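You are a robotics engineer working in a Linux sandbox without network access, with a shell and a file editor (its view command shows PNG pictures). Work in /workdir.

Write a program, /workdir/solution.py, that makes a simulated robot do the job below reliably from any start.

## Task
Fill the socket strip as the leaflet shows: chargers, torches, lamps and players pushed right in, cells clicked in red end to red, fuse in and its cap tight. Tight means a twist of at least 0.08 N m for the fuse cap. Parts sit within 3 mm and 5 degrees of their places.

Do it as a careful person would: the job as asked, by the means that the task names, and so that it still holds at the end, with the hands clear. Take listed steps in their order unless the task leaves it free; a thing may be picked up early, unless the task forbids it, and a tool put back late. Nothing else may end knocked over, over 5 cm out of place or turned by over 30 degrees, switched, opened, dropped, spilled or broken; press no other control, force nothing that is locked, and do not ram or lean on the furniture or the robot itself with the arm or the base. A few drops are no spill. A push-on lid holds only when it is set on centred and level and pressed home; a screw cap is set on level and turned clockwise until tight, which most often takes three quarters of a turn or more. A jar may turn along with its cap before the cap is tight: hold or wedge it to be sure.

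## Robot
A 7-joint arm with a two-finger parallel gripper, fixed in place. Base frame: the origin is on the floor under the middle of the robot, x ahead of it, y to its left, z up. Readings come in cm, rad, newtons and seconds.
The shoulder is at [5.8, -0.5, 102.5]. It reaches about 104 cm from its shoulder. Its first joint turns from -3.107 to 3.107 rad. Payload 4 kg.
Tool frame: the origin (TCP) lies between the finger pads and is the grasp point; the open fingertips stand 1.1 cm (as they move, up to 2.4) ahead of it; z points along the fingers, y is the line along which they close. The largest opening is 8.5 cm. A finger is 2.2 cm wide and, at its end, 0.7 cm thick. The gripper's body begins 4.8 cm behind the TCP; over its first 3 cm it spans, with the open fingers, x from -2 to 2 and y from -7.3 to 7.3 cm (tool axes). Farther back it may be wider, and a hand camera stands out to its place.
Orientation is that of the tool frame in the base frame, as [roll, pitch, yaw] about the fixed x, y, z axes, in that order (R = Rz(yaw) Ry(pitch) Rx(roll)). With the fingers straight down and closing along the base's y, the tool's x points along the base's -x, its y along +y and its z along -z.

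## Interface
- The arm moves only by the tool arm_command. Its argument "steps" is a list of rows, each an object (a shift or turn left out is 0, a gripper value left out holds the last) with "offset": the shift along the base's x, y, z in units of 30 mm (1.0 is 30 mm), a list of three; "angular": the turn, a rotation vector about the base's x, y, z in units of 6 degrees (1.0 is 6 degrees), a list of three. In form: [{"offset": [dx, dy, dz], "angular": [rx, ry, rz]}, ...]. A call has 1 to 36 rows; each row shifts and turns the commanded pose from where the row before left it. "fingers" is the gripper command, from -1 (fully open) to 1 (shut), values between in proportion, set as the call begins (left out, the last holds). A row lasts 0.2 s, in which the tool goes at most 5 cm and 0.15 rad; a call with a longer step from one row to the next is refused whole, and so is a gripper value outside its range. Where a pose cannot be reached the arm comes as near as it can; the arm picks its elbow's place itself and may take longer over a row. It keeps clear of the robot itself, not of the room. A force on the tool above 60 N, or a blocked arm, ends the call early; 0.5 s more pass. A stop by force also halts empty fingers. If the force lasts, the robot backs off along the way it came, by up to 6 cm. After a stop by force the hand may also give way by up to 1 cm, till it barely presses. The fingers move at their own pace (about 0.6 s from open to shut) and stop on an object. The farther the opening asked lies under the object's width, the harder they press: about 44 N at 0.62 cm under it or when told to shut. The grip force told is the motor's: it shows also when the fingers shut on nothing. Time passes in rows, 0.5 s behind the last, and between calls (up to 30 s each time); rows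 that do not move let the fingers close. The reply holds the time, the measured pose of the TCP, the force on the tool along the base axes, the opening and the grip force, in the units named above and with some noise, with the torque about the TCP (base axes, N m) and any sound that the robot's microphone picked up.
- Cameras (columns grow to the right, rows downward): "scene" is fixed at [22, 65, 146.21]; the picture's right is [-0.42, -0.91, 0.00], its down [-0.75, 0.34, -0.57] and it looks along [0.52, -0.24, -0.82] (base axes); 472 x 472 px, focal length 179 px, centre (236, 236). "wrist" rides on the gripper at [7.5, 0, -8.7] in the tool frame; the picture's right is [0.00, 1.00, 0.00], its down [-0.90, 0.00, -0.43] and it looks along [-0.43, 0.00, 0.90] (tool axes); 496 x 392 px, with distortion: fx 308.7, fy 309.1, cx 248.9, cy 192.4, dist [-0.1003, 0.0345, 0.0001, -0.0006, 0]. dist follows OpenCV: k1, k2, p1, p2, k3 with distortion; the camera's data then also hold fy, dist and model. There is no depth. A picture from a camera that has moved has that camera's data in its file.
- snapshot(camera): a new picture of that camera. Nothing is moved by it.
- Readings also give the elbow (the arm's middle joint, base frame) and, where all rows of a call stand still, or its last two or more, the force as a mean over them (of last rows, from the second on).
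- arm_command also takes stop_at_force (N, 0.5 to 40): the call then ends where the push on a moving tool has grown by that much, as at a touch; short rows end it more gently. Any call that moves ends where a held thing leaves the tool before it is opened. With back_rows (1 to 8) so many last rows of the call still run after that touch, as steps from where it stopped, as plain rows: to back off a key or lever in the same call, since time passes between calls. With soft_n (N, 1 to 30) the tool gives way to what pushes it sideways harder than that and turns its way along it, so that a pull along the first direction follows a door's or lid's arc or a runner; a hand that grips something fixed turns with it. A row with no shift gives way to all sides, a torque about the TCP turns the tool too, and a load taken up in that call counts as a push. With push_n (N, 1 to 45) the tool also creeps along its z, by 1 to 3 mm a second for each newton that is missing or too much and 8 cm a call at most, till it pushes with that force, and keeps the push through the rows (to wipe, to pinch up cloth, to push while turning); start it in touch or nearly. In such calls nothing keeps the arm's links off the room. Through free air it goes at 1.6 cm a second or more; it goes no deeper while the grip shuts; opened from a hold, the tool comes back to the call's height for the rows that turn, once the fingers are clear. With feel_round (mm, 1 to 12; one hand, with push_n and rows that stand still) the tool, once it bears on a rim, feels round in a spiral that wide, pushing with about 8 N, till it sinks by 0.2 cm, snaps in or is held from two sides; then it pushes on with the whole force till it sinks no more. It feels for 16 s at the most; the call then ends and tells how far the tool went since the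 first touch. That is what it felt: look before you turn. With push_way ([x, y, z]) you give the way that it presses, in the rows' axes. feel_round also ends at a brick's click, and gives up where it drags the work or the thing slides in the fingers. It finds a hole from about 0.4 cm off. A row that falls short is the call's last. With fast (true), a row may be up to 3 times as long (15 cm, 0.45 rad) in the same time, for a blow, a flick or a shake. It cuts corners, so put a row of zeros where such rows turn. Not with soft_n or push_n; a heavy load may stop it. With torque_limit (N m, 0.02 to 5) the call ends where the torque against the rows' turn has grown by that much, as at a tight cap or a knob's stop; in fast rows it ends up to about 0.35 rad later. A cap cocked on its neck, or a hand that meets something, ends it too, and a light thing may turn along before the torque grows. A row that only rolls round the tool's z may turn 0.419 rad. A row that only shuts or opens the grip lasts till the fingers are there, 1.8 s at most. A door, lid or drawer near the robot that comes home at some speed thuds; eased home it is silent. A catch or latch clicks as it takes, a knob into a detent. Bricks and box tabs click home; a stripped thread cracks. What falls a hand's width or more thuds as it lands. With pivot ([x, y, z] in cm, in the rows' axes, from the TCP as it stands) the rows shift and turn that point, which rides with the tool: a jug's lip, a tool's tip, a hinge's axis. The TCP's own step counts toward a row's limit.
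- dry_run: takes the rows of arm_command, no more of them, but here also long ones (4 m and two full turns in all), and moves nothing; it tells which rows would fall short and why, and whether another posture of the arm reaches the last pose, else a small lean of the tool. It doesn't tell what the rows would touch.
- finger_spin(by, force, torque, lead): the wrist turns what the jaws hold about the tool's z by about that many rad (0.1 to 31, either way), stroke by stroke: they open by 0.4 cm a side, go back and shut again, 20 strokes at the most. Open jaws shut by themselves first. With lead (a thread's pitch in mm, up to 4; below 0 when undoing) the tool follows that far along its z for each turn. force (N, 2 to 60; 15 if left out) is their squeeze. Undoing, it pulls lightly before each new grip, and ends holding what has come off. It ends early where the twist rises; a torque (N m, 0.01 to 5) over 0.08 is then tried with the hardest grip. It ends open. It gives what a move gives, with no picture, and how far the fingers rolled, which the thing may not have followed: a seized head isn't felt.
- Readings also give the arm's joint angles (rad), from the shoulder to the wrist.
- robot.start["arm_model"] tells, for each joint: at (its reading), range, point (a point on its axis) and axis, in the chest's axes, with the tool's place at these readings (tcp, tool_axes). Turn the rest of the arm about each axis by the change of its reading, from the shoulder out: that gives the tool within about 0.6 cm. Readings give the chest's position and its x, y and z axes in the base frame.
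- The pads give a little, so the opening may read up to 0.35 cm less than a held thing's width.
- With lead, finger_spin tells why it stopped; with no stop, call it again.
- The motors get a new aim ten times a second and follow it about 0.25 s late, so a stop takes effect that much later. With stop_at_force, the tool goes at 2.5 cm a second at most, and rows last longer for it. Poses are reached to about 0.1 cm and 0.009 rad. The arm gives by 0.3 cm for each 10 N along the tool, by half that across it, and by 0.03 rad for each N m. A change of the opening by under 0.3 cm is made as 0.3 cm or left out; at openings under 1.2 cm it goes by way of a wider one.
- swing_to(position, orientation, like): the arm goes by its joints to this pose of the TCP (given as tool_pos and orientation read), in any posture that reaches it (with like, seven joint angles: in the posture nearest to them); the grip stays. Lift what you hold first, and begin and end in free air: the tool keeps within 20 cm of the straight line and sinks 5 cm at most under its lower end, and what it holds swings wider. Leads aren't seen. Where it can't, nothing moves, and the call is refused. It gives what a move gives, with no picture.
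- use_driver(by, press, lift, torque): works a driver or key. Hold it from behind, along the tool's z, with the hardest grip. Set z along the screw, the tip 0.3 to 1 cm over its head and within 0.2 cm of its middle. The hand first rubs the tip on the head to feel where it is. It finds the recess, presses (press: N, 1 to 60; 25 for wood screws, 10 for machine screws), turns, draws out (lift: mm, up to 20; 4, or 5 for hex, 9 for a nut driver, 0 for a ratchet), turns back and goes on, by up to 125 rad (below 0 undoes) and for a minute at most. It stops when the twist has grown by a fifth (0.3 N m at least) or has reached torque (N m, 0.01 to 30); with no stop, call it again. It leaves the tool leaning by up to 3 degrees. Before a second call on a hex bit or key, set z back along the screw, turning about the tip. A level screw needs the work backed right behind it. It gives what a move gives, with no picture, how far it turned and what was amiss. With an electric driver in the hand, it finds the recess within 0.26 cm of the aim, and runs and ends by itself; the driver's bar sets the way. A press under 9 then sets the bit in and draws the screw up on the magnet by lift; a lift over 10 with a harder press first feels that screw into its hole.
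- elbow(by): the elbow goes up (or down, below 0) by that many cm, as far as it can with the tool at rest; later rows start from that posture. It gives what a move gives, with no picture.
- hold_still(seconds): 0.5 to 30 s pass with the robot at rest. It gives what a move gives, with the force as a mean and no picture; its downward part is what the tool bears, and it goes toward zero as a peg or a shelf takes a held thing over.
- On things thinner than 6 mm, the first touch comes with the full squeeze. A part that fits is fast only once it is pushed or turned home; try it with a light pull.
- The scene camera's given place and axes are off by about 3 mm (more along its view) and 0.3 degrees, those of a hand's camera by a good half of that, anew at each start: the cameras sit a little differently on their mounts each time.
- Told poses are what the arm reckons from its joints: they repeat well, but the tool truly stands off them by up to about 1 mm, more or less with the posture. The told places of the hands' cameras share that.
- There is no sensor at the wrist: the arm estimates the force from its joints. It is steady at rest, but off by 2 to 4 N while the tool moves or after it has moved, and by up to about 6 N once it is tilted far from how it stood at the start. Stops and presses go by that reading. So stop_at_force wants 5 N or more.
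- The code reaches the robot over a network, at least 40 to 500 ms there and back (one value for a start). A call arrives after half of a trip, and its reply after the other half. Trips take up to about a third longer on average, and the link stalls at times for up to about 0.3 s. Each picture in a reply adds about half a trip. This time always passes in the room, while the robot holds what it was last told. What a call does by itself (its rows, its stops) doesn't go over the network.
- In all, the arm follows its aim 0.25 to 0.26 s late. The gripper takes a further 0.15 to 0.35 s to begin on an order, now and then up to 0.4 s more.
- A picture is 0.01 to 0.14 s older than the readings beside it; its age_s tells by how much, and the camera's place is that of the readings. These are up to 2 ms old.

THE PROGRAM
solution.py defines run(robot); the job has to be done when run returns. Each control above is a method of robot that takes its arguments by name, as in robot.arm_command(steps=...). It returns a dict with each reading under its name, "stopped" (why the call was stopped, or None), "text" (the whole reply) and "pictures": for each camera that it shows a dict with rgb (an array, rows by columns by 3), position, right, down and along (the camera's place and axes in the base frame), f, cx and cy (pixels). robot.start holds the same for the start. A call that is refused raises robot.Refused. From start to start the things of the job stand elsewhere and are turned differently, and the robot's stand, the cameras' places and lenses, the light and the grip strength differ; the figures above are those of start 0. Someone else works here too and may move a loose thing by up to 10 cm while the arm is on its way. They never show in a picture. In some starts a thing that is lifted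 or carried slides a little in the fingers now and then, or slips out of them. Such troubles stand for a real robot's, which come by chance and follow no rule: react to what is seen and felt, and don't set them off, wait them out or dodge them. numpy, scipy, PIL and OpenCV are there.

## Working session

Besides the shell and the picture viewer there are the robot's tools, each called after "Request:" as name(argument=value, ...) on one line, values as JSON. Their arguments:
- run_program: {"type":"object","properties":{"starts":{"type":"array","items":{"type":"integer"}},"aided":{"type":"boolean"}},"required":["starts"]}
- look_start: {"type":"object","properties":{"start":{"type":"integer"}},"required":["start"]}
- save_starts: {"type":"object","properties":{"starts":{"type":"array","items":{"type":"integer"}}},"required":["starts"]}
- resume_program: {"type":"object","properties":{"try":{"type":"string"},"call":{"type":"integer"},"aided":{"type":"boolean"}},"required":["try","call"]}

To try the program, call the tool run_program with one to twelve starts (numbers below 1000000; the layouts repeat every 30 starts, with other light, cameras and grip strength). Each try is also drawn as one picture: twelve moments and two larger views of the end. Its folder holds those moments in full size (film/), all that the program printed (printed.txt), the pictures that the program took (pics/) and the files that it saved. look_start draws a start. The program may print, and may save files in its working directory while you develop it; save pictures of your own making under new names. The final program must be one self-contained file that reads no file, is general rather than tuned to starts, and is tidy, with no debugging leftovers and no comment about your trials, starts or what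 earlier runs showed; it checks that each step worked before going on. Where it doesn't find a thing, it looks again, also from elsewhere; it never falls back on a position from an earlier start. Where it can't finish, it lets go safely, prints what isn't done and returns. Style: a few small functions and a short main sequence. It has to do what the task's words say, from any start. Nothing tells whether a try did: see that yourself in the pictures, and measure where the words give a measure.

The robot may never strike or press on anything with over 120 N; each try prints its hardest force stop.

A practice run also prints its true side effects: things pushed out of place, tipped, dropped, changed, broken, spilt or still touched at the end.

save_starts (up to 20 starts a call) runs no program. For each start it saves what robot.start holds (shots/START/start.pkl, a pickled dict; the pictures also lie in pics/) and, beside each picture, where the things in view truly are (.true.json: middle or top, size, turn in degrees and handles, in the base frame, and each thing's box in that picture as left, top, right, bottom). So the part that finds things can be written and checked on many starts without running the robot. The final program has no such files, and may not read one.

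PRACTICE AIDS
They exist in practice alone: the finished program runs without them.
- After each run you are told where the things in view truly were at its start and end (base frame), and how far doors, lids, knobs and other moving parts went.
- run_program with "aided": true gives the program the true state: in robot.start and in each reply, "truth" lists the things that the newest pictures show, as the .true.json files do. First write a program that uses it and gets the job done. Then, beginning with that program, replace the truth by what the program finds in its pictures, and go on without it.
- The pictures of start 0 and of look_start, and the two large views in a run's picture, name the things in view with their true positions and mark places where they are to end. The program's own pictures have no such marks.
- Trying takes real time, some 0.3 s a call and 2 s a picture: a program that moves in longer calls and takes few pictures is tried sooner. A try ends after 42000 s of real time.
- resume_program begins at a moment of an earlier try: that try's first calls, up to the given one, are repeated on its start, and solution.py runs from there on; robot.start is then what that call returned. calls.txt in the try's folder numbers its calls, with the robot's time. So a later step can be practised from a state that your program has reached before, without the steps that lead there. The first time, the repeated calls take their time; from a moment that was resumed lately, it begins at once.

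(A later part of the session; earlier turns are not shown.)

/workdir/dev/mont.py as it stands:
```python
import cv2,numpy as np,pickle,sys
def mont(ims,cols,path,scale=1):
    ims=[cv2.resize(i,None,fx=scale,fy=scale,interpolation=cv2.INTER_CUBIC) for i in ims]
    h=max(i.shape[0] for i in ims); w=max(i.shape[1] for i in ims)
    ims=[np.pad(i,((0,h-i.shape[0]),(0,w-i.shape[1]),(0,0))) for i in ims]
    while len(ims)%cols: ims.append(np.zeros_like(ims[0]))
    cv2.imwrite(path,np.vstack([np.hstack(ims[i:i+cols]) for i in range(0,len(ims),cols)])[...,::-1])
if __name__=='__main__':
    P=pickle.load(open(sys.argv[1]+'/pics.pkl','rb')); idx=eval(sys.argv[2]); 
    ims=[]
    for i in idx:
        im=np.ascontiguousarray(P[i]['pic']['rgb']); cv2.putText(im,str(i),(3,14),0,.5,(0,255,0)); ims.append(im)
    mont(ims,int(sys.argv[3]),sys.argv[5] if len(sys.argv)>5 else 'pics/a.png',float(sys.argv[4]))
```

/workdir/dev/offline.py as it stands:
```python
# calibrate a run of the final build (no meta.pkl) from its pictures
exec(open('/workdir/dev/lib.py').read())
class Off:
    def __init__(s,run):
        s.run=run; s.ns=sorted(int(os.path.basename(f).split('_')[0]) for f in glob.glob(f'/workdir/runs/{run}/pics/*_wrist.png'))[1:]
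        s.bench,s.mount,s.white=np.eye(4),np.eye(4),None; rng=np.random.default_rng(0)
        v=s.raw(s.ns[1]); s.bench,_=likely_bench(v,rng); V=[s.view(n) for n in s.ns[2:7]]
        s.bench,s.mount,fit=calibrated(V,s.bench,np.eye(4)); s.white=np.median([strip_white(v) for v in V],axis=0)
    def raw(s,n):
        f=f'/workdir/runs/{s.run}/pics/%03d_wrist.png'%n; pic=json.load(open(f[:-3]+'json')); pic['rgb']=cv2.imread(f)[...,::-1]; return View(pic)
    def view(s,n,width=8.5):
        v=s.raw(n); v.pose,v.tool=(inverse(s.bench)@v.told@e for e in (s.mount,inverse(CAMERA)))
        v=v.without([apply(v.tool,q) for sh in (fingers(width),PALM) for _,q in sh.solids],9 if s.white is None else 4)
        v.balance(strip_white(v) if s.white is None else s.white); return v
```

Request:
run_program(starts=[114,117,120,121,122,123,124,125,126,127])

```text
start 114: the program ran to its end; ended at 2121 s after 1000 calls; force stops 0; side effects: none; picture: runs/040_start114/film.png
truly, at the start (base frame, cm): black usb charger middle [46.0, 31.3, 76.6], turned 120.0 degrees; red usb torch middle [32.5, 34.6, 77.1], turned -45.0 degrees; green usb lamp middle [21.9, 45.3, 77.7], turned -45.0 degrees; teal cell charger middle [62.9, 16.3, 76.9], turned -45.0 degrees; rechargeable cell middle [50.4, 20.0, 74.9], turned -45.0 degrees; rechargeable cell middle [47.2, 16.8, 74.9], turned 135.0 degrees; white usb charger middle [33.5, 45.7, 76.7], turned -45.0 degrees; blue usb player middle [36.1, 31.1, 76.9], turned -45.0 degrees; yellow usb torch middle [26.2, 32.7, 73.8], turned -72.0 degrees; purple cell charger middle [40.8, 38.4, 76.9], turned -45.0 degrees; rechargeable cell middle [56.3, 13.9, 74.9], turned 135.0 degrees; rechargeable cell middle [53.3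, 10.9, 74.9], turned -45.0 degrees; grey usb charger middle [55.6, 23.6, 76.7], turned -45.0 degrees; pink usb player middle [39.6, 27.6, 76.9], turned -45.0 degrees; orange usb lamp middle [29.0, 38.2, 77.7], turned -45.0 degrees; fuse cap middle [62.8, -4.2, 74.1], turned 39.0 degrees
truly, at the end (base frame, cm): black usb charger middle [45.5, 47.2, 77.7], turned -45.0 degrees; red usb torch middle [44.5, 48.2, 83.2], turned -45.0 degrees; green usb lamp middle [46.5, 46.2, 83.8], turned -45.0 degrees; teal cell charger middle [51.2, 41.4, 77.9], turned -45.0 degrees; rechargeable cell middle [52.3, 42.5, 80.5], turned -45.0 degrees; rechargeable cell middle [50.2, 40.4, 80.5], turned -45.0 degrees; white usb charger middle [57.1, 35.6, 77.7], turned -45.0 degrees; blue usb player middle [56.1, 36.6, 83.0], turned -45.0 degrees; yellow usb torch middle [58.1, 34.6, 83.2], turned -46.0 degrees; purple cell charger middle [62.8, 29.8, 77.9], turned -45.0 degrees; rechargeable cell middle [63.9, 30.9, 80.5], turned -45.0 degrees; rechargeable cell middle [61.8, 28.8, 80.5], turned -45.0 degrees; grey usb charger middle [68.7, 24.0, 77.7], turned -45.0 degrees; pink usb player middle [67.7, 25.0, 83.0], turned -45.0 degrees; orange usb lamp middle [69.7, 23.0, 83.8], turned 135.0 degrees; fuse cap middle [39.1, 53.5, 78.1], turned 147.0 degrees
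All parts are in.

start 117: the program ran to its end; ended at 1476 s after 751 calls; force stops 0; side effects: none; picture: runs/040_start117/film.png
truly, at the start (base frame, cm): fuse middle [52.3, 7.8, 75.1], turned -45.0 degrees; black usb charger middle [41.1, 31.0, 76.7], turned -45.0 degrees; green usb lamp middle [14.8, 45.3, 77.7], turned -45.0 degrees; teal cell charger middle [66.5, 11.4, 75.6], turned -31.0 degrees; rechargeable cell middle [43.3, 20.0, 74.9], turned -45.0 degrees; rechargeable cell middle [40.1, 16.8, 74.9], turned 135.0 degrees; white usb charger middle [26.4, 45.7, 76.7], turned -45.0 degrees; blue usb player middle [29.0, 31.1, 76.9], turned -45.0 degrees; yellow usb torch middle [21.7, 33.1, 73.8], turned 136.0 degrees; purple cell charger middle [33.7, 38.4, 76.9], turned -45.0 degrees; rechargeable cell middle [49.2, 13.9, 74.9], turned 135.0 degrees; rechargeable cell middle [46.0, 11.1, 74.9], turned -45.0 degrees; grey usb charger middle [48.5, 23.6, 76.7], turned -45.0 degrees; pink usb player middle [32.5, 27.6, 76.9], turned -45.0 degrees; orange usb lamp middle [21.9, 38.2, 77.7], turned -45.0 degrees; fuse cap middle [56.9, 0.9, 74.5], turned 6.0 degrees
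truly, at the end (base frame, cm): black usb charger middle [38.4, 47.2, 77.7], turned -45.0 degrees; red usb torch middle [37.4, 48.2, 83.2], turned -45.0 degrees; green usb lamp middle [39.3, 46.3, 83.8], turned -45.0 degrees; teal cell charger middle [44.1, 41.5, 77.9], turned -45.0 degrees; rechargeable cell middle [45.2, 42.5, 80.5], turned -45.0 degrees; rechargeable cell middle [43.1, 40.4, 80.5], turned -45.0 degrees; white usb charger middle [50.0, 35.6, 77.7], turned -45.0 degrees; blue usb player middle [49.0, 36.6, 83.0], turned -45.0 degrees; yellow usb torch middle [51.0, 34.6, 83.2], turned -45.0 degrees; purple cell charger middle [55.7, 29.9, 77.9], turned -45.0 degrees; rechargeable cell middle [56.8, 30.9, 80.5], turned -45.0 degrees; rechargeable cell middle [54.7, 28.8, 80.5], turned -45.0 degrees; grey usb charger middle [61.6, 24.0, 77.7], turned -45.0 degrees; pink usb player middle [60.6, 25.0, 83.0], turned -45.0 degrees; orange usb lamp middle [62.7, 23.0, 83.8], turned 135.0 degrees; fuse cap middle [32.0, 53.5, 78.1], turned 153.0 degrees
All parts are in.

start 120: the program ran to its end; ended at 1270 s after 684 calls; force stops 0; side effects: none; picture: runs/040_start120/film.png
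truly, at the start (base frame, cm): fuse middle [55.9, 25.5, 75.1], turned -45.0 degrees; black usb charger middle [44.7, 48.7, 76.7], turned -45.0 degrees; red usb torch middle [29.0, 52.3, 77.1], turned -45.0 degrees; green usb lamp middle [18.4, 62.9, 77.7], turned -45.0 degrees; teal cell charger middle [64.0, 33.7, 76.7], turned -16.0 degrees; rechargeable cell middle [46.9, 37.7, 74.9], turned -45.0 degrees; rechargeable cell middle [43.6, 34.5, 74.9], turned 135.0 degrees; white usb charger middle [30.0, 63.4, 76.7], turned -45.0 degrees; blue usb player middle [32.5, 48.8, 76.9], turned -45.0 degrees; yellow usb torch middle [24.0, 62.2, 73.8], turned -44.0 degrees; purple cell charger middle [37.2, 56.1, 76.9], turned -45.0 degrees; rechargeable cell middle [52.7, 31.6, 74.9], turned 135.0 degrees; rechargeable cell middle [49.8, 28.6, 74.9], turned -45.0 degrees; grey usb charger middle [52.0, 41.3, 76.7], turned -45.0 degrees; pink usb player middle [36.0, 45.3, 76.9], turned -45.0 degrees; orange usb lamp middle [25.4, 55.9, 77.7], turned -45.0 degrees
truly, at the end (base frame, cm): black usb charger middle [41.9, 64.9, 77.7], turned -45.0 degrees; red usb torch middle [40.9, 65.9, 83.2], turned -45.0 degrees; green usb lamp middle [42.9, 63.9, 83.8], turned -45.0 degrees; teal cell charger middle [47.6, 59.1, 77.9], turned -45.0 degrees; rechargeable cell middle [60.3, 48.6, 80.6], turned -45.0 degrees; rechargeable cell middle [46.6, 58.1, 80.5], turned -45.0 degrees; white usb charger middle [53.5, 53.3, 77.7], turned -45.0 degrees; blue usb player middle [52.4, 54.4, 83.0], turned -45.0 degrees; yellow usb torch middle [54.6, 52.3, 83.2], turned -45.0 degrees; purple cell charger middle [59.2, 47.6, 77.9], turned -45.0 degrees; rechargeable cell middle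 [48.7, 60.2, 80.5], turned -45.0 degrees; rechargeable cell middle [58.2, 46.5, 80.6], turned -45.0 degrees; grey usb charger middle [65.1, 41.7, 77.7], turned -45.0 degrees; pink usb player middle [64.1, 42.7, 83.0], turned -44.0 degrees; orange usb lamp middle [66.1, 40.7, 83.8], turned -45.0 degrees; fuse cap middle [35.5, 71.2, 78.1], turned -25.0 degrees
All parts are in.

start 121: the program ran to its end; ended at 1273 s after 719 calls; force stops 0; side effects: none; picture: runs/040_start121/film.png
truly, at the start (base frame, cm): fuse middle [62.9, 11.3, 75.1], turned -45.0 degrees; black usb charger middle [51.7, 34.5, 76.7], turned -45.0 degrees; red usb torch middle [36.0, 38.2, 77.1], turned -45.0 degrees; green usb lamp middle [25.4, 48.8, 77.7], turned -45.0 degrees; teal cell charger middle [66.4, 19.9, 76.9], turned -45.0 degrees; rechargeable cell middle [53.9, 23.5, 74.9], turned -45.0 degrees; rechargeable cell middle [50.7, 20.3, 74.9], turned 135.0 degrees; white usb charger middle [37.0, 49.2, 76.7], turned -45.0 degrees; blue usb player middle [39.6, 34.7, 76.9], turned -45.0 degrees; yellow usb torch middle [23.7, 44.7, 73.8], turned 117.0 degrees; purple cell charger middle [44.3, 41.9, 76.9], turned -45.0 degrees; rechargeable cell middle [59.8, 17.4, 74.9], turned 135.0 degrees; rechargeable cell middle [56.8, 14.4, 74.9], turned -45.0 degrees; grey usb charger middle [59.1, 27.2, 76.7], turned -45.0 degrees; pink usb player middle [43.1, 31.1, 76.9], turned -45.0 degrees; orange usb lamp middle [32.5, 41.7, 77.7], turned -45.0 degrees
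truly, at the end (base frame, cm): black usb charger middle [49.0, 50.7, 77.7], turned -45.0 degrees; red usb torch middle [48.0, 51.7, 83.2], turned -45.0 degrees; green usb lamp middle [49.9, 49.9, 83.8], turned -45.0 degrees; teal cell charger middle [54.7, 45.0, 77.9], turned -45.0 degrees; rechargeable cell middle [67.4, 34.5, 80.6], turned -45.0 degrees; rechargeable cell middle [53.7, 44.0, 80.5], turned -45.0 degrees; white usb charger middle [60.6, 39.1, 77.7], turned -45.0 degrees; blue usb player middle [59.6, 40.1, 83.0], turned -45.0 degrees; yellow usb torch middle [61.7, 38.2, 83.2], turned 136.0 degrees; purple cell charger middle [66.3, 33.4, 77.9], turned -45.0 degrees; rechargeable cell middle [55.8, 46.1, 80.5], turned -45.0 degrees; rechargeable cell middle [65.3, 32.4, 80.6], turned -45.0 degrees; grey usb charger middle [72.2, 27.5, 77.7], turned -45.0 degrees; pink usb player middle [71.2, 28.5, 83.0], turned -45.0 degrees; orange usb lamp middle [73.2, 26.6, 83.8], turned -45.0 degrees; fuse cap middle [42.6, 57.1, 78.1], turned 139.0 degrees
All parts are in.

start 122: the program ran to its end; ended at 1209 s after 690 calls; force stops 0; side effects: none; picture: runs/040_start122/film.png
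truly, at the start (base frame, cm): black usb charger middle [41.6, -44.7, 76.7], turned -135.0 degrees; red usb torch middle [43.7, -24.8, 73.8], turned -118.0 degrees; green usb lamp middle [55.9, -18.4, 77.7], turned -135.0 degrees; teal cell charger middle [27.0, -59.3, 76.9], turned -135.0 degrees; rechargeable cell middle [30.6, -46.9, 74.9], turned -135.0 degrees; rechargeable cell middle [27.4, -43.6, 74.9], turned 45.0 degrees; white usb charger middle [63.0, -27.4, 75.4], turned 110.0 degrees; blue usb player middle [41.7, -32.5, 76.9], turned -135.0 degrees; yellow usb torch middle [54.4, -25.3, 73.8], turned -126.0 degrees; purple cell charger middle [49.0, -37.3, 76.9], turned -135.0 degrees; rechargeable cell middle [24.5, -52.7, 74.9], turned 45.0 degrees; rechargeable cell middle [21.5, -49.8, 74.9], turned -135.0 degrees; grey usb charger middle [34.2, -52.0, 76.7], turned -135.0 degrees; pink usb player middle [38.2, -36.1, 76.9], turned -135.0 degrees; orange usb lamp middle [48.8, -25.4, 77.7], turned -135.0 degrees; fuse cap middle [24.8, -74.2, 74.1], turned -90.0 degrees
truly, at the end (base frame, cm): black usb charger middle [57.8, -41.9, 77.7], turned -135.0 degrees; red usb torch middle [58.8, -40.9, 83.2], turned -134.0 degrees; green usb lamp middle [56.8, -42.9, 83.8], turned -135.0 degrees; teal cell charger middle [52.1, -47.7, 77.9], turned -135.0 degrees; rechargeable cell middle [53.1, -48.8, 80.5], turned -135.0 degrees; rechargeable cell middle [39.4, -58.2, 80.5], turned -135.0 degrees; white usb charger middle [46.2, -53.5, 77.7], turned -135.0 degrees; blue usb player middle [47.2, -52.5, 83.0], turned -135.0 degrees; yellow usb torch middle [45.2, -54.5, 83.2], turned -135.0 degrees; purple cell charger middle [40.4, -59.3,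 77.9], turned -135.0 degrees; rechargeable cell middle [41.5, -60.3, 80.5], turned -135.0 degrees; rechargeable cell middle [51.0, -46.7, 80.6], turned -135.0 degrees; grey usb charger middle [34.6, -65.1, 77.7], turned -135.0 degrees; pink usb player middle [35.6, -64.1, 83.0], turned -135.0 degrees; orange usb lamp middle [33.6, -66.1, 83.8], turned -135.0 degrees; fuse cap middle [64.1, -35.6, 78.1], turned 4.0 degrees
All parts are in.

start 123: the program ran to its end; ended at 1667 s after 900 calls; force stops 0; side effects: none; picture: runs/040_start123/film.png
truly, at the start (base frame, cm): black usb charger middle [48.2, 38.1, 76.7], turned -45.0 degrees; red usb torch middle [32.5, 41.7, 77.1], turned -45.0 degrees; green usb lamp middle [21.9, 52.3, 77.7], turned -45.0 degrees; teal cell charger middle [62.9, 23.4, 76.9], turned -45.0 degrees; rechargeable cell middle [50.4, 27.1, 74.9], turned -45.0 degrees; rechargeable cell middle [47.2, 23.9, 74.9], turned 135.0 degrees; white usb charger middle [32.5, 61.4, 75.6], turned -165.0 degrees; blue usb player middle [36.0, 38.2, 76.9], turned -45.0 degrees; yellow usb torch middle [26.5, 39.5, 73.8], turned 130.0 degrees; purple cell charger middle [40.8, 45.5, 76.9], turned -45.0 degrees; rechargeable cell middle [56.3, 21.0, 74.9], turned 135.0 degrees; rechargeable cell middle [53.3, 18.0, 74.9], turned -45.0 degrees; grey usb charger middle [55.6, 30.7, 76.7], turned -45.0 degrees; pink usb player middle [39.6, 34.7, 76.9], turned -45.0 degrees; orange usb lamp middle [29.0, 45.3, 77.7], turned -45.0 degrees; fuse cap middle [60.4, 9.5, 74.9], turned -166.0 degrees
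truly, at the end (base frame, cm): black usb charger middle [45.4, 54.3, 77.7], turned -45.0 degrees; red usb torch middle [44.5, 55.2, 83.2], turned -44.0 degrees; green usb lamp middle [46.5, 53.2, 83.8], turned -45.0 degrees; teal cell charger middle [51.2, 48.5, 77.9], turned -45.0 degrees; rechargeable cell middle [63.8, 38.0, 80.5], turned -45.0 degrees; rechargeable cell middle [50.1, 47.5, 80.5], turned -45.0 degrees; white usb charger middle [57.0, 42.7, 77.7], turned -45.0 degrees; blue usb player middle [56.1, 43.7, 83.0], turned -44.0 degrees; yellow usb torch middle [58.1, 41.7, 83.2], turned 135.0 degrees; purple cell charger middle [62.8, 36.9, 77.9], turned -45.0 degrees; rechargeable cell middle [52.2, 49.6, 80.5], turned -45.0 degrees; rechargeable cell middle [61.7, 35.9, 80.5], turned -45.0 degrees; grey usb charger middle [68.7, 31.1, 77.7], turned -45.0 degrees; pink usb player middle [67.7, 32.1, 83.0], turned -45.0 degrees; orange usb lamp middle [69.7, 30.1, 83.8], turned -45.0 degrees; fuse cap middle [39.1, 60.6, 78.1], turned -74.0 degrees
All parts are in.

start 124: the program ran to its end; ended at 1384 s after 775 calls; force stops 0; side effects: none; picture: runs/040_start124/film.png
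truly, at the start (base frame, cm): black usb charger middle [57.7, -6.5, 76.7], turned 4.0 degrees; red usb torch middle [40.9, 3.1, 73.6], turned -154.0 degrees; green usb lamp middle [47.5, 16.5, 77.7], turned -90.0 degrees; teal cell charger middle [56.0, -32.9, 76.9], turned -90.0 degrees; rechargeable cell middle [49.8, -21.5, 74.9], turned -90.0 degrees; rechargeable cell middle [45.3, -22.4, 74.9], turned 92.0 degrees; white usb charger middle [59.2, 19.2, 75.4], turned 166.0 degrees; blue usb player middle [47.5, -3.5, 76.9], turned -90.0 degrees; yellow usb torch middle [51.1, 12.0, 73.8], turned -84.0 degrees; purple cell charger middle [57.8, 1.6, 76.9], turned 25.0 degrees; rechargeable cell middle [49.6, -30.0, 74.9], turned 90.0 degrees; rechargeable cell middle [45.4, -30.0, 74.9], turned -90.0 degrees; grey usb charger middle [56.0, -22.6, 76.7], turned -90.0 degrees; pink usb player middle [47.5, -8.5, 76.9], turned -90.0 degrees; orange usb lamp middle [47.5, 6.5, 77.7], turned -90.0 degrees; fuse cap middle [52.5, -43.8, 74.5], turned 174.0 degrees
truly, at the end (base frame, cm): black usb charger middle [65.5, 1.2, 77.7], turned -90.0 degrees; red usb torch middle [65.5, 2.6, 83.2], turned -90.0 degrees; green usb lamp middle [65.5, -0.2, 83.8], turned 90.0 degrees; teal cell charger middle [65.5, -6.9, 77.9], turned -90.0 degrees; rechargeable cell middle [67.0, -23.3, 80.5], turned -90.0 degrees; rechargeable cell middle [64.0, -23.3, 80.5], turned -90.0 degrees; white usb charger middle [65.5, -15.2, 77.7], turned -90.0 degrees; blue usb player middle [65.5, -13.8, 83.0], turned -90.0 degrees; yellow usb torch middle [65.5, -16.7, 83.2], turned -90.0 degrees; purple cell charger middle [65.5, -23.3, 77.9], turned -90.0 degrees; rechargeable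 cell middle [67.1, -6.9, 80.6], turned -90.0 degrees; rechargeable cell middle [64.1, -6.9, 80.6], turned -90.0 degrees; grey usb charger middle [65.5, -31.6, 77.7], turned -90.0 degrees; pink usb player middle [65.5, -30.2, 83.0], turned -90.0 degrees; orange usb lamp middle [65.5, -33.0, 83.8], turned 90.0 degrees; fuse cap middle [65.5, 10.2, 78.1], turned -114.0 degrees
All parts are in.

start 125: the program ran to its end; ended at 2165 s after 1115 calls; force stops 0; side effects: cs yellow torch on the floor; picture: runs/040_start125/film.png
truly, at the start (base frame, cm): fuse middle [59.4, 7.8, 75.1], turned -45.0 degrees; black usb charger middle [48.2, 31.0, 76.7], turned -45.0 degrees; red usb torch middle [29.5, 32.4, 73.8], turned -42.0 degrees; green usb lamp middle [21.9, 45.3, 77.7], turned -45.0 degrees; teal cell charger middle [65.5, 16.6, 76.9], turned 45.0 degrees; rechargeable cell middle [50.4, 20.0, 74.9], turned -45.0 degrees; rechargeable cell middle [47.2, 16.8, 74.9], turned 135.0 degrees; white usb charger middle [24.6, 50.8, 75.6], turned -163.0 degrees; blue usb player middle [36.1, 31.1, 76.9], turned -45.0 degrees; yellow usb torch middle [20.2, 40.2, 74.5], turned -135.0 degrees; purple cell charger middle [40.8, 38.4, 76.9], turned -45.0 degrees; rechargeable cell middle [56.3, 13.9, 74.9], turned 135.0 degrees; rechargeable cell middle [53.3, 10.9, 74.9], turned -45.0 degrees; grey usb charger middle [55.6, 23.6, 76.7], turned -45.0 degrees; pink usb player middle [39.6, 27.6, 76.9], turned -45.0 degrees; orange usb lamp middle [29.0, 38.2, 77.7], turned -45.0 degrees
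truly, at the end (base frame, cm): black usb charger middle [45.5, 47.2, 77.7], turned -45.0 degrees; red usb torch middle [44.5, 48.2, 83.2], turned -45.0 degrees; green usb lamp middle [46.4, 46.2, 83.8], turned -45.0 degrees; teal cell charger middle [51.2, 41.5, 77.9], turned -45.0 degrees; rechargeable cell middle [63.8, 31.0, 80.6], turned -45.0 degrees; rechargeable cell middle [61.7, 28.9, 80.6], turned -45.0 degrees; white usb charger middle [57.1, 35.6, 77.7], turned -45.0 degrees; blue usb player middle [56.1, 36.6, 83.0], turned -45.0 degrees; purple cell charger middle [62.8, 29.9, 77.9], turned -45.0 degrees; rechargeable cell middle [52.3, 42.5, 80.6], turned -45.0 degrees; rechargeable cell middle [50.2, 40.4, 80.6], turned -45.0 degrees; grey usb charger middle [68.7, 24.0, 77.7], turned -45.0 degrees; pink usb player middle [67.7, 25.0, 83.0], turned -45.0 degrees; orange usb lamp middle [69.6, 23.0, 83.8], turned 135.0 degrees; fuse cap middle [39.1, 53.5, 78.1], turned -102.0 degrees; leaflet middle [66.0, 51.1, 86.3], turned -48.0 degrees
Not done: yellow torch.

start 126: the program ran to its end; ended at 2865 s after 1321 calls; force stops 0; side effects: none; picture: runs/040_start126/film.png
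truly, at the start (base frame, cm): fuse middle [66.5, 14.9, 75.1], turned -45.0 degrees; black usb charger middle [55.3, 38.1, 76.7], turned -45.0 degrees; red usb torch middle [36.1, 38.9, 73.8], turned 133.0 degrees; green usb lamp middle [29.0, 52.3, 77.7], turned -45.0 degrees; teal cell charger middle [84.5, 21.0, 75.6], turned 141.0 degrees; rechargeable cell middle [57.5, 27.1, 74.9], turned -45.0 degrees; rechargeable cell middle [54.2, 23.9, 74.9], turned 135.0 degrees; white usb charger middle [40.6, 52.8, 76.7], turned -45.0 degrees; blue usb player middle [43.1, 38.2, 76.9], turned -45.0 degrees; yellow usb torch middle [30.1, 41.9, 73.6], turned -132.0 degrees; purple cell charger middle [47.9, 45.5, 76.9], turned -45.0 degrees; rechargeable cell middle [63.3, 21.0, 74.9], turned 135.0 degrees; rechargeable cell middle [60.4, 18.0, 74.9], turned -45.0 degrees; grey usb charger middle [62.6, 30.7, 76.7], turned -45.0 degrees; pink usb player middle [46.7, 34.7, 76.9], turned -45.0 degrees; orange usb lamp middle [36.0, 45.3, 77.7], turned -45.0 degrees
truly, at the end (base frame, cm): black usb charger middle [52.5, 54.3, 77.7], turned -45.0 degrees; red usb torch middle [51.6, 55.3, 83.2], turned -46.0 degrees; green usb lamp middle [53.5, 53.3, 83.8], turned -45.0 degrees; teal cell charger middle [58.2, 48.5, 77.9], turned -45.0 degrees; rechargeable cell middle [70.9, 38.0, 80.5], turned -45.0 degrees; rechargeable cell middle [57.2, 47.5, 80.5], turned -45.0 degrees; white usb charger middle [64.1, 42.7, 77.7], turned -45.0 degrees; blue usb player middle [63.0, 43.8, 83.0], turned -45.0 degrees; yellow usb torch middle [65.1, 41.7, 83.2], turned 135.0 degrees; purple cell charger middle [69.9, 36.9, 77.9], turned -45.0 degrees; rechargeable cell middle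 [59.3, 49.6, 80.5], turned -45.0 degrees; rechargeable cell middle [68.8, 35.9, 80.6], turned -45.0 degrees; grey usb charger middle [75.7, 31.1, 77.7], turned -45.0 degrees; pink usb player middle [74.8, 32.1, 83.0], turned -45.0 degrees; orange usb lamp middle [76.7, 30.1, 83.8], turned -45.0 degrees; fuse cap middle [46.1, 60.6, 78.1], turned 19.0 degrees
All parts are in.

start 127: the program ran to its end; ended at 1322 s after 719 calls; force stops 0; side effects: none; picture: runs/040_start127/film.png
truly, at the start (base frame, cm): fuse middle [55.9, 4.3, 75.1], turned -45.0 degrees; black usb charger middle [46.3, 25.3, 76.7], turned 168.0 degrees; red usb torch middle [26.1, 28.4, 73.8], turned 139.0 degrees; green usb lamp middle [18.4, 41.7, 77.7], turned -45.0 degrees; teal cell charger middle [59.3, 12.8, 76.9], turned -45.0 degrees; rechargeable cell middle [46.9, 16.5, 74.9], turned -45.0 degrees; rechargeable cell middle [43.6, 13.3, 74.9], turned 135.0 degrees; white usb charger middle [31.6, 43.3, 76.7], turned 27.0 degrees; blue usb player middle [32.5, 27.6, 76.9], turned -45.0 degrees; yellow usb torch middle [17.1, 33.5, 73.6], turned -113.0 degrees; purple cell charger middle [37.3, 34.9, 76.9], turned -45.0 degrees; rechargeable cell middle [52.7, 10.4, 74.9], turned 135.0 degrees; rechargeable cell middle [49.8, 7.4, 74.9], turned -45.0 degrees; grey usb charger middle [52.0, 20.1, 76.7], turned -45.0 degrees; pink usb player middle [36.1, 24.1, 76.9], turned -45.0 degrees; orange usb lamp middle [25.4, 34.7, 77.7], turned -45.0 degrees
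truly, at the end (base frame, cm): black usb charger middle [41.9, 43.6, 77.7], turned -45.0 degrees; red usb torch middle [40.9, 44.7, 83.2], turned -44.0 degrees; green usb lamp middle [42.9, 42.7, 83.8], turned -45.0 degrees; teal cell charger middle [47.7, 37.9, 77.9], turned -45.0 degrees; rechargeable cell middle [48.8, 39.0, 80.5], turned -45.0 degrees; rechargeable cell middle [58.2, 25.3, 80.5], turned -45.0 degrees; white usb charger middle [53.5, 32.1, 77.7], turned -45.0 degrees; blue usb player middle [52.5, 33.1, 83.0], turned -45.0 degrees; yellow usb torch middle [54.4, 31.2, 83.2], turned -45.0 degrees; purple cell charger middle [59.2, 26.3, 77.9], turned -45.0 degrees; rechargeable cell middle [60.3, 27.4, 80.5], turned -45.0 degrees; rechargeable cell middle [46.6, 36.9, 80.6], turned -45.0 degrees; grey usb charger middle [65.1, 20.5, 77.7], turned -45.0 degrees; pink usb player middle [64.1, 21.5, 83.0], turned -45.0 degrees; orange usb lamp middle [66.1, 19.5, 83.8], turned 135.0 degrees; fuse cap middle [35.5, 50.0, 78.1], turned -176.0 degrees
All parts are in.
```

```bash
cd /workdir; for s in 114 117 120 121 122 123 124 125 126 127; do echo "== $s"; grep -E "PRINT|CLEAR|SHOVE|PRESS HOME|MAKE" runs/040_start$s/log.txt | cut -c1-150; done
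```

```text
== 114
 363 PRINT black charger: it has slid too far to be carried
 727 PRINT purple charger: it did not click in
 866 PRINT purple charger: it did not click in
 929 PRINT purple charger: it does not sit in its place
 988   CLEAR AWAY purple charger [19.44  9.5   4.  ]
1258 PRINT cell 1: it left the fingers
1258 PRINT cell 1: it slipped out of the fingers
2120 PRINT All parts are in.
== 117
 908 PRINT red torch: it left the fingers
 908 PRINT red torch: it slipped out of the fingers
1401   PRESS HOME orange lamp True [ 0.    0.    0.12  2.   -4.   -0.07]
1450   PRESS HOME green lamp True [0. 0. 0. 0. 4. 0.]
1476 PRINT All parts are in.
== 120
 578   PRESS HOME teal charger False [0.   0.   0.35 0.   0.   0.  ]
1270 PRINT All parts are in.
== 121
 417   PRESS HOME teal charger True [0.   0.   0.35 0.   0.   0.  ]
1273 PRINT All parts are in.
== 122
1209 PRINT All parts are in.
== 123
1374 PRINT yellow torch: it did not go down into its place
1449 PRINT yellow torch: it did not go down into its place
1667 PRINT All parts are in.
== 124
 780 PRINT cell 4: it left the fingers
 780 PRINT cell 4: it slipped out of the fingers
1206   PRESS HOME orange lamp True [0.   0.   0.12 0.   4.   0.  ]
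1384 PRINT All parts are in.
== 125
1329 PRINT yellow torch: it left the fingers
1329 PRINT yellow torch: it slipped out of the fingers
1758 PRINT yellow torch: it was not found
2057 PRINT yellow torch: it was not found
2165 PRINT Not done: yellow torch.
== 126
 360 PRINT black charger: it left the fingers
 360 PRINT black charger: it slipped out of the fingers
 589   CLEAR AWAY black charger [-5.23  9.5   4.  ]
 890 PRINT teal charger: it was not found
1284 PRINT black charger: it was not found
2180 PRINT cell 4: the fingers closed to 0.0 cm, not 1.4 cm
2865 PRINT All parts are in.
== 127
1286   PRESS HOME orange lamp True [ 0.    0.    0.12  0.   -4.    0.  ]
1322 PRINT All parts are in.
```

```bash
cd /workdir; awk '$1>=1235 && $1<=1420' runs/040_start125/log.txt | cut -c1-200 | head -50; cat dev/raw.py dev/where.py
```

```text
1240   in_view 0.46 orange lamp at [-18.6   -8.54   4.7 ] tilt 0 view 137
1247       lower True off [-0.04  0.03 -0.06] 0.3 F -0.7 J [ 0.9   0.69 -0.22  1.82  0.24  0.66  1.1 ]
1250   hold 0.39 best 0.39 at 0.0  w 2.0 at [-18.72  -8.51   7.17] tilt 0 view 138
1259   hold 0.43 best 0.43 at -0.2  w 2.0 at [20.66  9.56 13.2 ] tilt 0 view 139
1259   put [21.5   9.5  12.31] lean 0 slant 0 yaw -0
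1263       lower False off [-0.02  0.    0.74] 0.5 F 1.4 J [ 0.48  1.09  0.5   0.7  -0.45  1.43 -0.95]
1267       tap [21.25  9.5 ] z 13.00 F 3.3
1270       tap [21.75  9.5 ] z 13.18 F 6.7
1273       tap [21.5  9.5] z 13.00 F 4.7
1277       #624 arm_command z 12.13 F [-5.7, -1.4, 21.7] Tz 0.08 w 2.0  {'heard': 'snap'}
1280       press 12.89/9 12.78/14 12.70/19 12.13/22 end 12.14/0 snap
1293   find orange lamp 0.87 at [20.88  9.5  10.73] tilt 0 views [140, 141]
1293   confirmed orange lamp at [20.84  9.5  10.75] tilt 0
1293 == FIT yellow torch #632 view 141
1304   find yellow torch 0.77 at [-26.29 -13.29   1.43] tilt 97 views [142, 143]
1304   plan [-26.14 -13.9    3.22] lean 3 slant 0 yaw 104 w 2.0 askew 0 -> [ 32.     3.95   1.05  69.28  69.28 -69.28] 1.9s
1311   in_view 0.65 yellow torch at [-26.29 -13.29   1.43] tilt 97 view 144
1317       lower True off [-0.04 -0.09 -0.03] 0.2 F -2.3 J [ 1.26  0.72  0.05  1.88 -0.07  0.6  -0.12]
1320   hold 0.50 best 0.50 at -0.2  w 2.0 at [-26.37 -13.32   3.42] tilt 97 view 145
1325       #647 arm_command z 5.65 F [-0.6, -0.5, -1.8] Tz -0.15 w 0.0 stopped in row 15: the held thing left the tool; the commanded pose is 
1329 PRINT yellow torch: it left the fingers
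1329 PRINT yellow torch: it slipped out of the fingers
1333 == FIT yellow torch #650 view 145
1333 == SURVEY #650
1362   glimpse yellow torch 0.78 at [30.15  2.2   1.02] tilt 90 views [152, 153]
1369   find yellow torch 0.77 at [30.16  2.23  1.01] tilt 89 views [154, 155]
1369   plan [30.41  0.21  2.98] lean 49 slant -0 yaw 96 w 1.3 askew 0 -> [-23.61  -8.5    1.6    0.     0.     0.  ] 1.8s
1376       #673 elbow z 5.99 F [0.8, -2.5, -3.2] Tz 0.31 w 8.53  {'out of reach, approached as far as the arm can': 'row 1'}
1380   in_view 0.62 yellow torch at [30.16  2.23  1.01] tilt 89 view 156
1386       lower True off [-0.01  0.04  0.02] 0.4 F -4.3 J [-0.3   1.04 -0.21  1.65 -1.51  0.58  2.5 ]
1389   hold 0.58 best 0.58 at 0.0  w 1.2 at [30.12  2.2   2.96] tilt 89 view 157
1398   hold 0.43 best 0.43 at 0.0  w 1.2 at [-23.53  -8.51   6.62] tilt 0 view 158
1398   put [-23.61  -6.54   6.2 ] lean 40 slant 0 yaw 90
1402       lower False off [-0.    0.1   0.89] 0.3 F -0.8 J [ 1.19  1.21  0.47  0.87 -0.5   1.84 -0.01]
1405       tap [-23.61  -6.79] z 7.10 F 9.8
1408       tap [-23.61  -6.29] z 7.10 F 7.3
1411       tap [-23.61  -6.54] z 6.63 F -1.3
1417       press 6.20/-1 6.18/8 6.18/14 end 6.22/-1 
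# raw.py RUN "[pic numbers]" cols scale [x0,y0,x1,y1]
import sys,cv2,numpy as np; sys.path.insert(0,'/workdir/dev')
from mont import mont
ims=[]
for n in eval(sys.argv[2]):
    im=cv2.imread('/workdir/runs/%s/pics/%03d_wrist.png'%(sys.argv[1],n))[...,::-1]
    if len(sys.argv)>5: a,b,c,d=eval(sys.argv[5]); im=im[b:d,a:c]
    im=np.ascontiguousarray(im); cv2.putText(im,str(n),(3,14),0,.5,(0,255,0)); ims.append(im)
mont(ims,int(sys.argv[3]),'/workdir/pics/a.png',float(sys.argv[4]))
# where.py RUN a b : for each picture, time and where the camera looks (bench frame)
exec(open('/workdir/dev/offline.py').read())
o=Off(sys.argv[1]); T=[l.split() for l in open(f'/workdir/runs/{sys.argv[1]}/calls.txt') if 'snapshot' in l]; s=''
for n,t in zip(o.ns,T):
    if int(sys.argv[2])<=float(t[1])<=int(sys.argv[3]):
        p=json.load(open(f'/workdir/runs/{o.run}/pics/%03d_wrist.json'%n)); B=inverse(o.bench); cam=B@pose(p['position'],np.column_stack([p['right'],p['down'],p['along']])); tool=cam@inverse(CAMERA)
        look=cam[:3,3]+cam[:3,2]*(cam[2,3]-4)/-cam[2,2]
        s+='%d(#%s %ds at %.0f,%.0f z%.0f) '%(n,t[0],float(t[1]),look[0],look[1],tool[2,3])
print(s)
```

```bash
cd /workdir; awk '$1>=1417 && $1<=1800' runs/040_start125/log.txt | cut -c1-200 | head -40; cat dev/pv.py; python dev/raw.py 040_start125 "[155,156,157,158,159,160,161,162]" 4 0.9
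```

```text
1417       press 6.20/-1 6.18/8 6.18/14 end 6.22/-1 
1422 == FIT yellow torch #699 view 158
1429   find yellow torch 0.78 at [-24.15 -12.58   1.94] tilt 106 views [159, 160]
1438   find yellow torch 0.79 at [-24.1  -12.56   1.95] tilt 106 views [161, 162]
1438   plan [-24.27 -12.9    4.04] lean 9 slant 6 yaw 100 w 1.2 askew 0 -> [32.    3.95  1.05 90.    0.    0.  ] 1.7s
1443   in_view 0.70 yellow torch at [-24.1  -12.56   1.95] tilt 106 view 163
1449       lower True off [-0.05 -0.06 -0.04] 0.1 F -2.0 J [ 1.36  0.66  0.11  2.02  0.17  0.41 -0.48]
1452   hold 0.49 best 0.49 at -0.2  w 1.2 at [-24.2  -12.55   3.91] tilt 106 view 164
1460   hold 0.45 best 0.45 at 0.1  w 1.2 at [31.84  1.47  3.02] tilt 90 view 165
1460   put [32.    1.62  3.16] lean 10 slant -0 yaw 90
1465       lower True off [0.   0.03 0.23] 0.4 F 3.7 J [ 0.18  1.3  -0.02  0.5   0.12  1.5   0.57]
1469 == FIT yellow torch #723 view 165
1475   find yellow torch 0.82 at [31.94  1.34  1.02] tilt 89 views [166, 167]
1475   plan [31.95 -0.43  2.75] lean 49 slant -0 yaw 89 w 1.2 askew 0 -> [-23.61  -8.5    1.6    0.     0.     0.  ] 1.8s
1482       #729 elbow z 6.18 F [-0.3, -3.0, -3.9] Tz 0.24 w 8.53  {'out of reach, approached as far as the arm can': 'row 1'}
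1487   in_view 0.67 yellow torch at [31.94  1.34  1.02] tilt 89 view 168
1493       lower True off [ 0.05  0.02 -0.01] 0.1 F -2.2 J [-0.38  1.06 -0.31  1.69 -1.68  0.47  2.65]
1496   hold 0.61 best 0.61 at 0.0  w 1.2 at [31.98  1.35  2.98] tilt 90 view 169
1505   hold 0.39 best 0.39 at -0.1  w 1.2 at [-23.67  -8.44   6.63] tilt 0 view 170
1505   put [-23.61  -6.81   5.92] lean 40 slant -0 yaw 90
1510       lower True off [ 0.01  0.03 -0.02] 0.4 F 0.2 J [ 1.2   1.24  0.52  0.87 -0.53  1.84  0.01]
1514       #745 arm_command z 11.97 F [-2.0, -1.7, -2.1] Tz -0.33 w 8.53  {'heard': 'thud'}
1516 == FIT yellow torch #745 view 170
1524   find yellow torch 0.34  views [171, 172]
1524 == SURVEY #749
1549   glimpse yellow torch 0.31  views [179, 180]
1579   glimpse yellow torch 0.30  views [187, 188]
1579 == SURVEY #782
1608   glimpse yellow torch 0.29  views [195, 196]
1638   glimpse yellow torch 0.31  views [203, 204]
1638 == SURVEY #816
1668   glimpse yellow torch 0.28  views [211, 212]
1698   glimpse yellow torch 0.28  views [219, 220]
1698 == SURVEY #850
1728   glimpse yellow torch 0.32  views [227, 228]
1758   glimpse yellow torch 0.29  views [235, 236]
1758 PRINT yellow torch: it was not found
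1763 == FIT yellow torch #887 view 236
1763 == SURVEY #887
1791   glimpse yellow torch 0.30  views [243, 244]
# pv.py RUN "views" part [half] : crops round a part with its believed outline (pose taken from the NEXT view's meta with +1)
exec(open('/workdir/dev/lib.py').read())
run,ns,name=sys.argv[1],eval(sys.argv[2]),sys.argv[3]; M=meta(run); half=int(sys.argv[4]) if len(sys.argv)>4 else 90; ims=[]
for n in ns:
    v=view_of(run,n,M); m=M[n]; p=parts_of(M[min(max(ns)+1,len(M)-1)] if len(sys.argv)>5 else m)[name]
    at=m['tool']@m['in_hand'] if m['held']==name else p.pose
    im=draw(v,[(p.kind.shape,at)],2,apply(at,p.kind.shape.middle),half); cv2.putText(im,str(n),(3,14),0,.5,(0,255,0)); ims.append(im)
mont(ims,4,'pics/a.png')[ WARN:0@0.009] global loadsave.cpp:275 findDecoder imread_('/workdir/runs/040_start125/pics/155_wrist.png'): can't open/read file: check file path/integrity
Traceback (most recent call last):
  File "/workdir/dev/raw.py", line 6, in <module>
    im=cv2.imread('/workdir/runs/%s/pics/%03d_wrist.png'%(sys.argv[1],n))[...,::-1]
       ~~~~~~~~~~~~~~~~~~~~~~~~~~~~~~~~~~~~~~~~~~~~~~~~~~~~~~~~~~~~~~~~~~^^^^^^^^^^
TypeError: 'NoneType' object is not subscriptable
```

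View /workdir/pics/a.png

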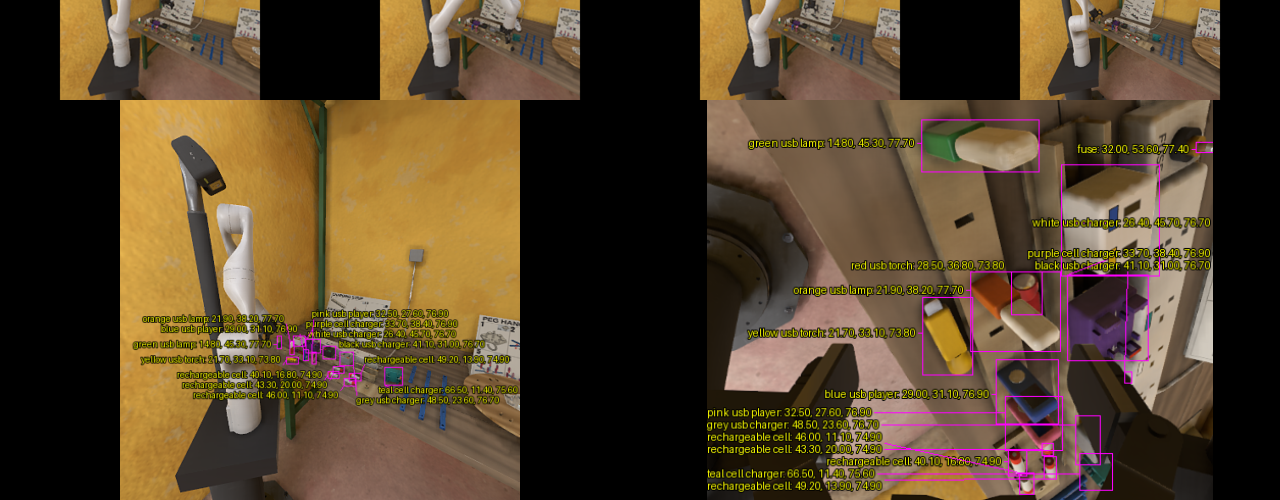

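```bash
cd /workdir; python dev/pv.py 040_start125 "[156,157,158,159,168,169,170,171]" "yellow torch" 80; cat dev/lib.py | head -40
```

```text
import sys,glob,pickle,time,json
sys.path.insert(0,'/workdir/dev')
for f in sorted(glob.glob('/workdir/src/*.py')): exec(compile(open(f).read(),f,'exec'))
from mont import mont
np.set_printoptions(precision=2,suppress=True,linewidth=170)
def true_bench(i):
    T=json.load(open(f'/workdir/shots/{i%30}/pics/000_scene.true.json'))
    return T
def bench_of(things):
    ref={'pink':-3.6,'blue':-8.6,'orange':-18.6,'green':-28.6}
    for t in things:
        c=t['name'].split()[0]
        if c in ref and t['tilt']==0: return pose(t['centre'][:2]+[73])@spun(Z,t['yaw'])@pose([-ref[c],8.5,0])
def true_bench(i): return bench_of(json.load(open(f'/workdir/shots/{i%30}/pics/000_scene.true.json'))['things'])
def start_offset(i):
    s=pickle.load(open(f'/workdir/shots/{i}/start.pkl','rb'))
    tool=pose(s['tool_pos'],Rotation.from_euler('xyz',s['orientation']).as_matrix())
    return s['pictures']['wrist']['position']-(tool@CAMERA)[:3,3]
def load7(i):
    P=pickle.load(open(f'/workdir/runs/007_start{i}/pics.pkl','rb')); off=start_offset(i); V=[]
    for p in P:
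        v=View(p['pic']); v.pose=v.told=pose(-off)@v.told; v.cover(fingers(8.5),v.told@inverse(CAMERA),6); V.append(v)
    return P,V
def tw(e): return np.concatenate([e[:3,3],np.degrees(turn_vector(e[:3,:3]))])
def draw(view,items,scale=2,centre=None,half=60):
    im=np.uint8(view.rgb.clip(0,255)); x0=y0=0
    if centre is not None:
        c=view.project(np.array(centre,float)); x0,y0=int(c[0])-half,int(c[1])-half
        im=cv2.warpAffine(im,np.float32([[1,0,-x0],[0,1,-y0]]),(2*half,2*half))
    im=cv2.resize(im,None,fx=scale,fy=scale,interpolation=cv2.INTER_CUBIC)
    for shape,at in items:
        if at is None: continue
        pts=shape.outline(apply(inverse(at),view.pose[:3,3]))[0]
        for p in (view.project(apply(at,pts))-[x0,y0]+.5)*scale-.5:
            if abs(p).max()<5000: cv2.circle(im,(int(p[0]*8),int(p[1]*8)),6,(0,255,0),-1,cv2.LINE_AA,3)
    return im
def truth_of(P):
    T={}
    for p in P[:5]:
        B=pose(p['o']+[0,0,73],p['B'])
```

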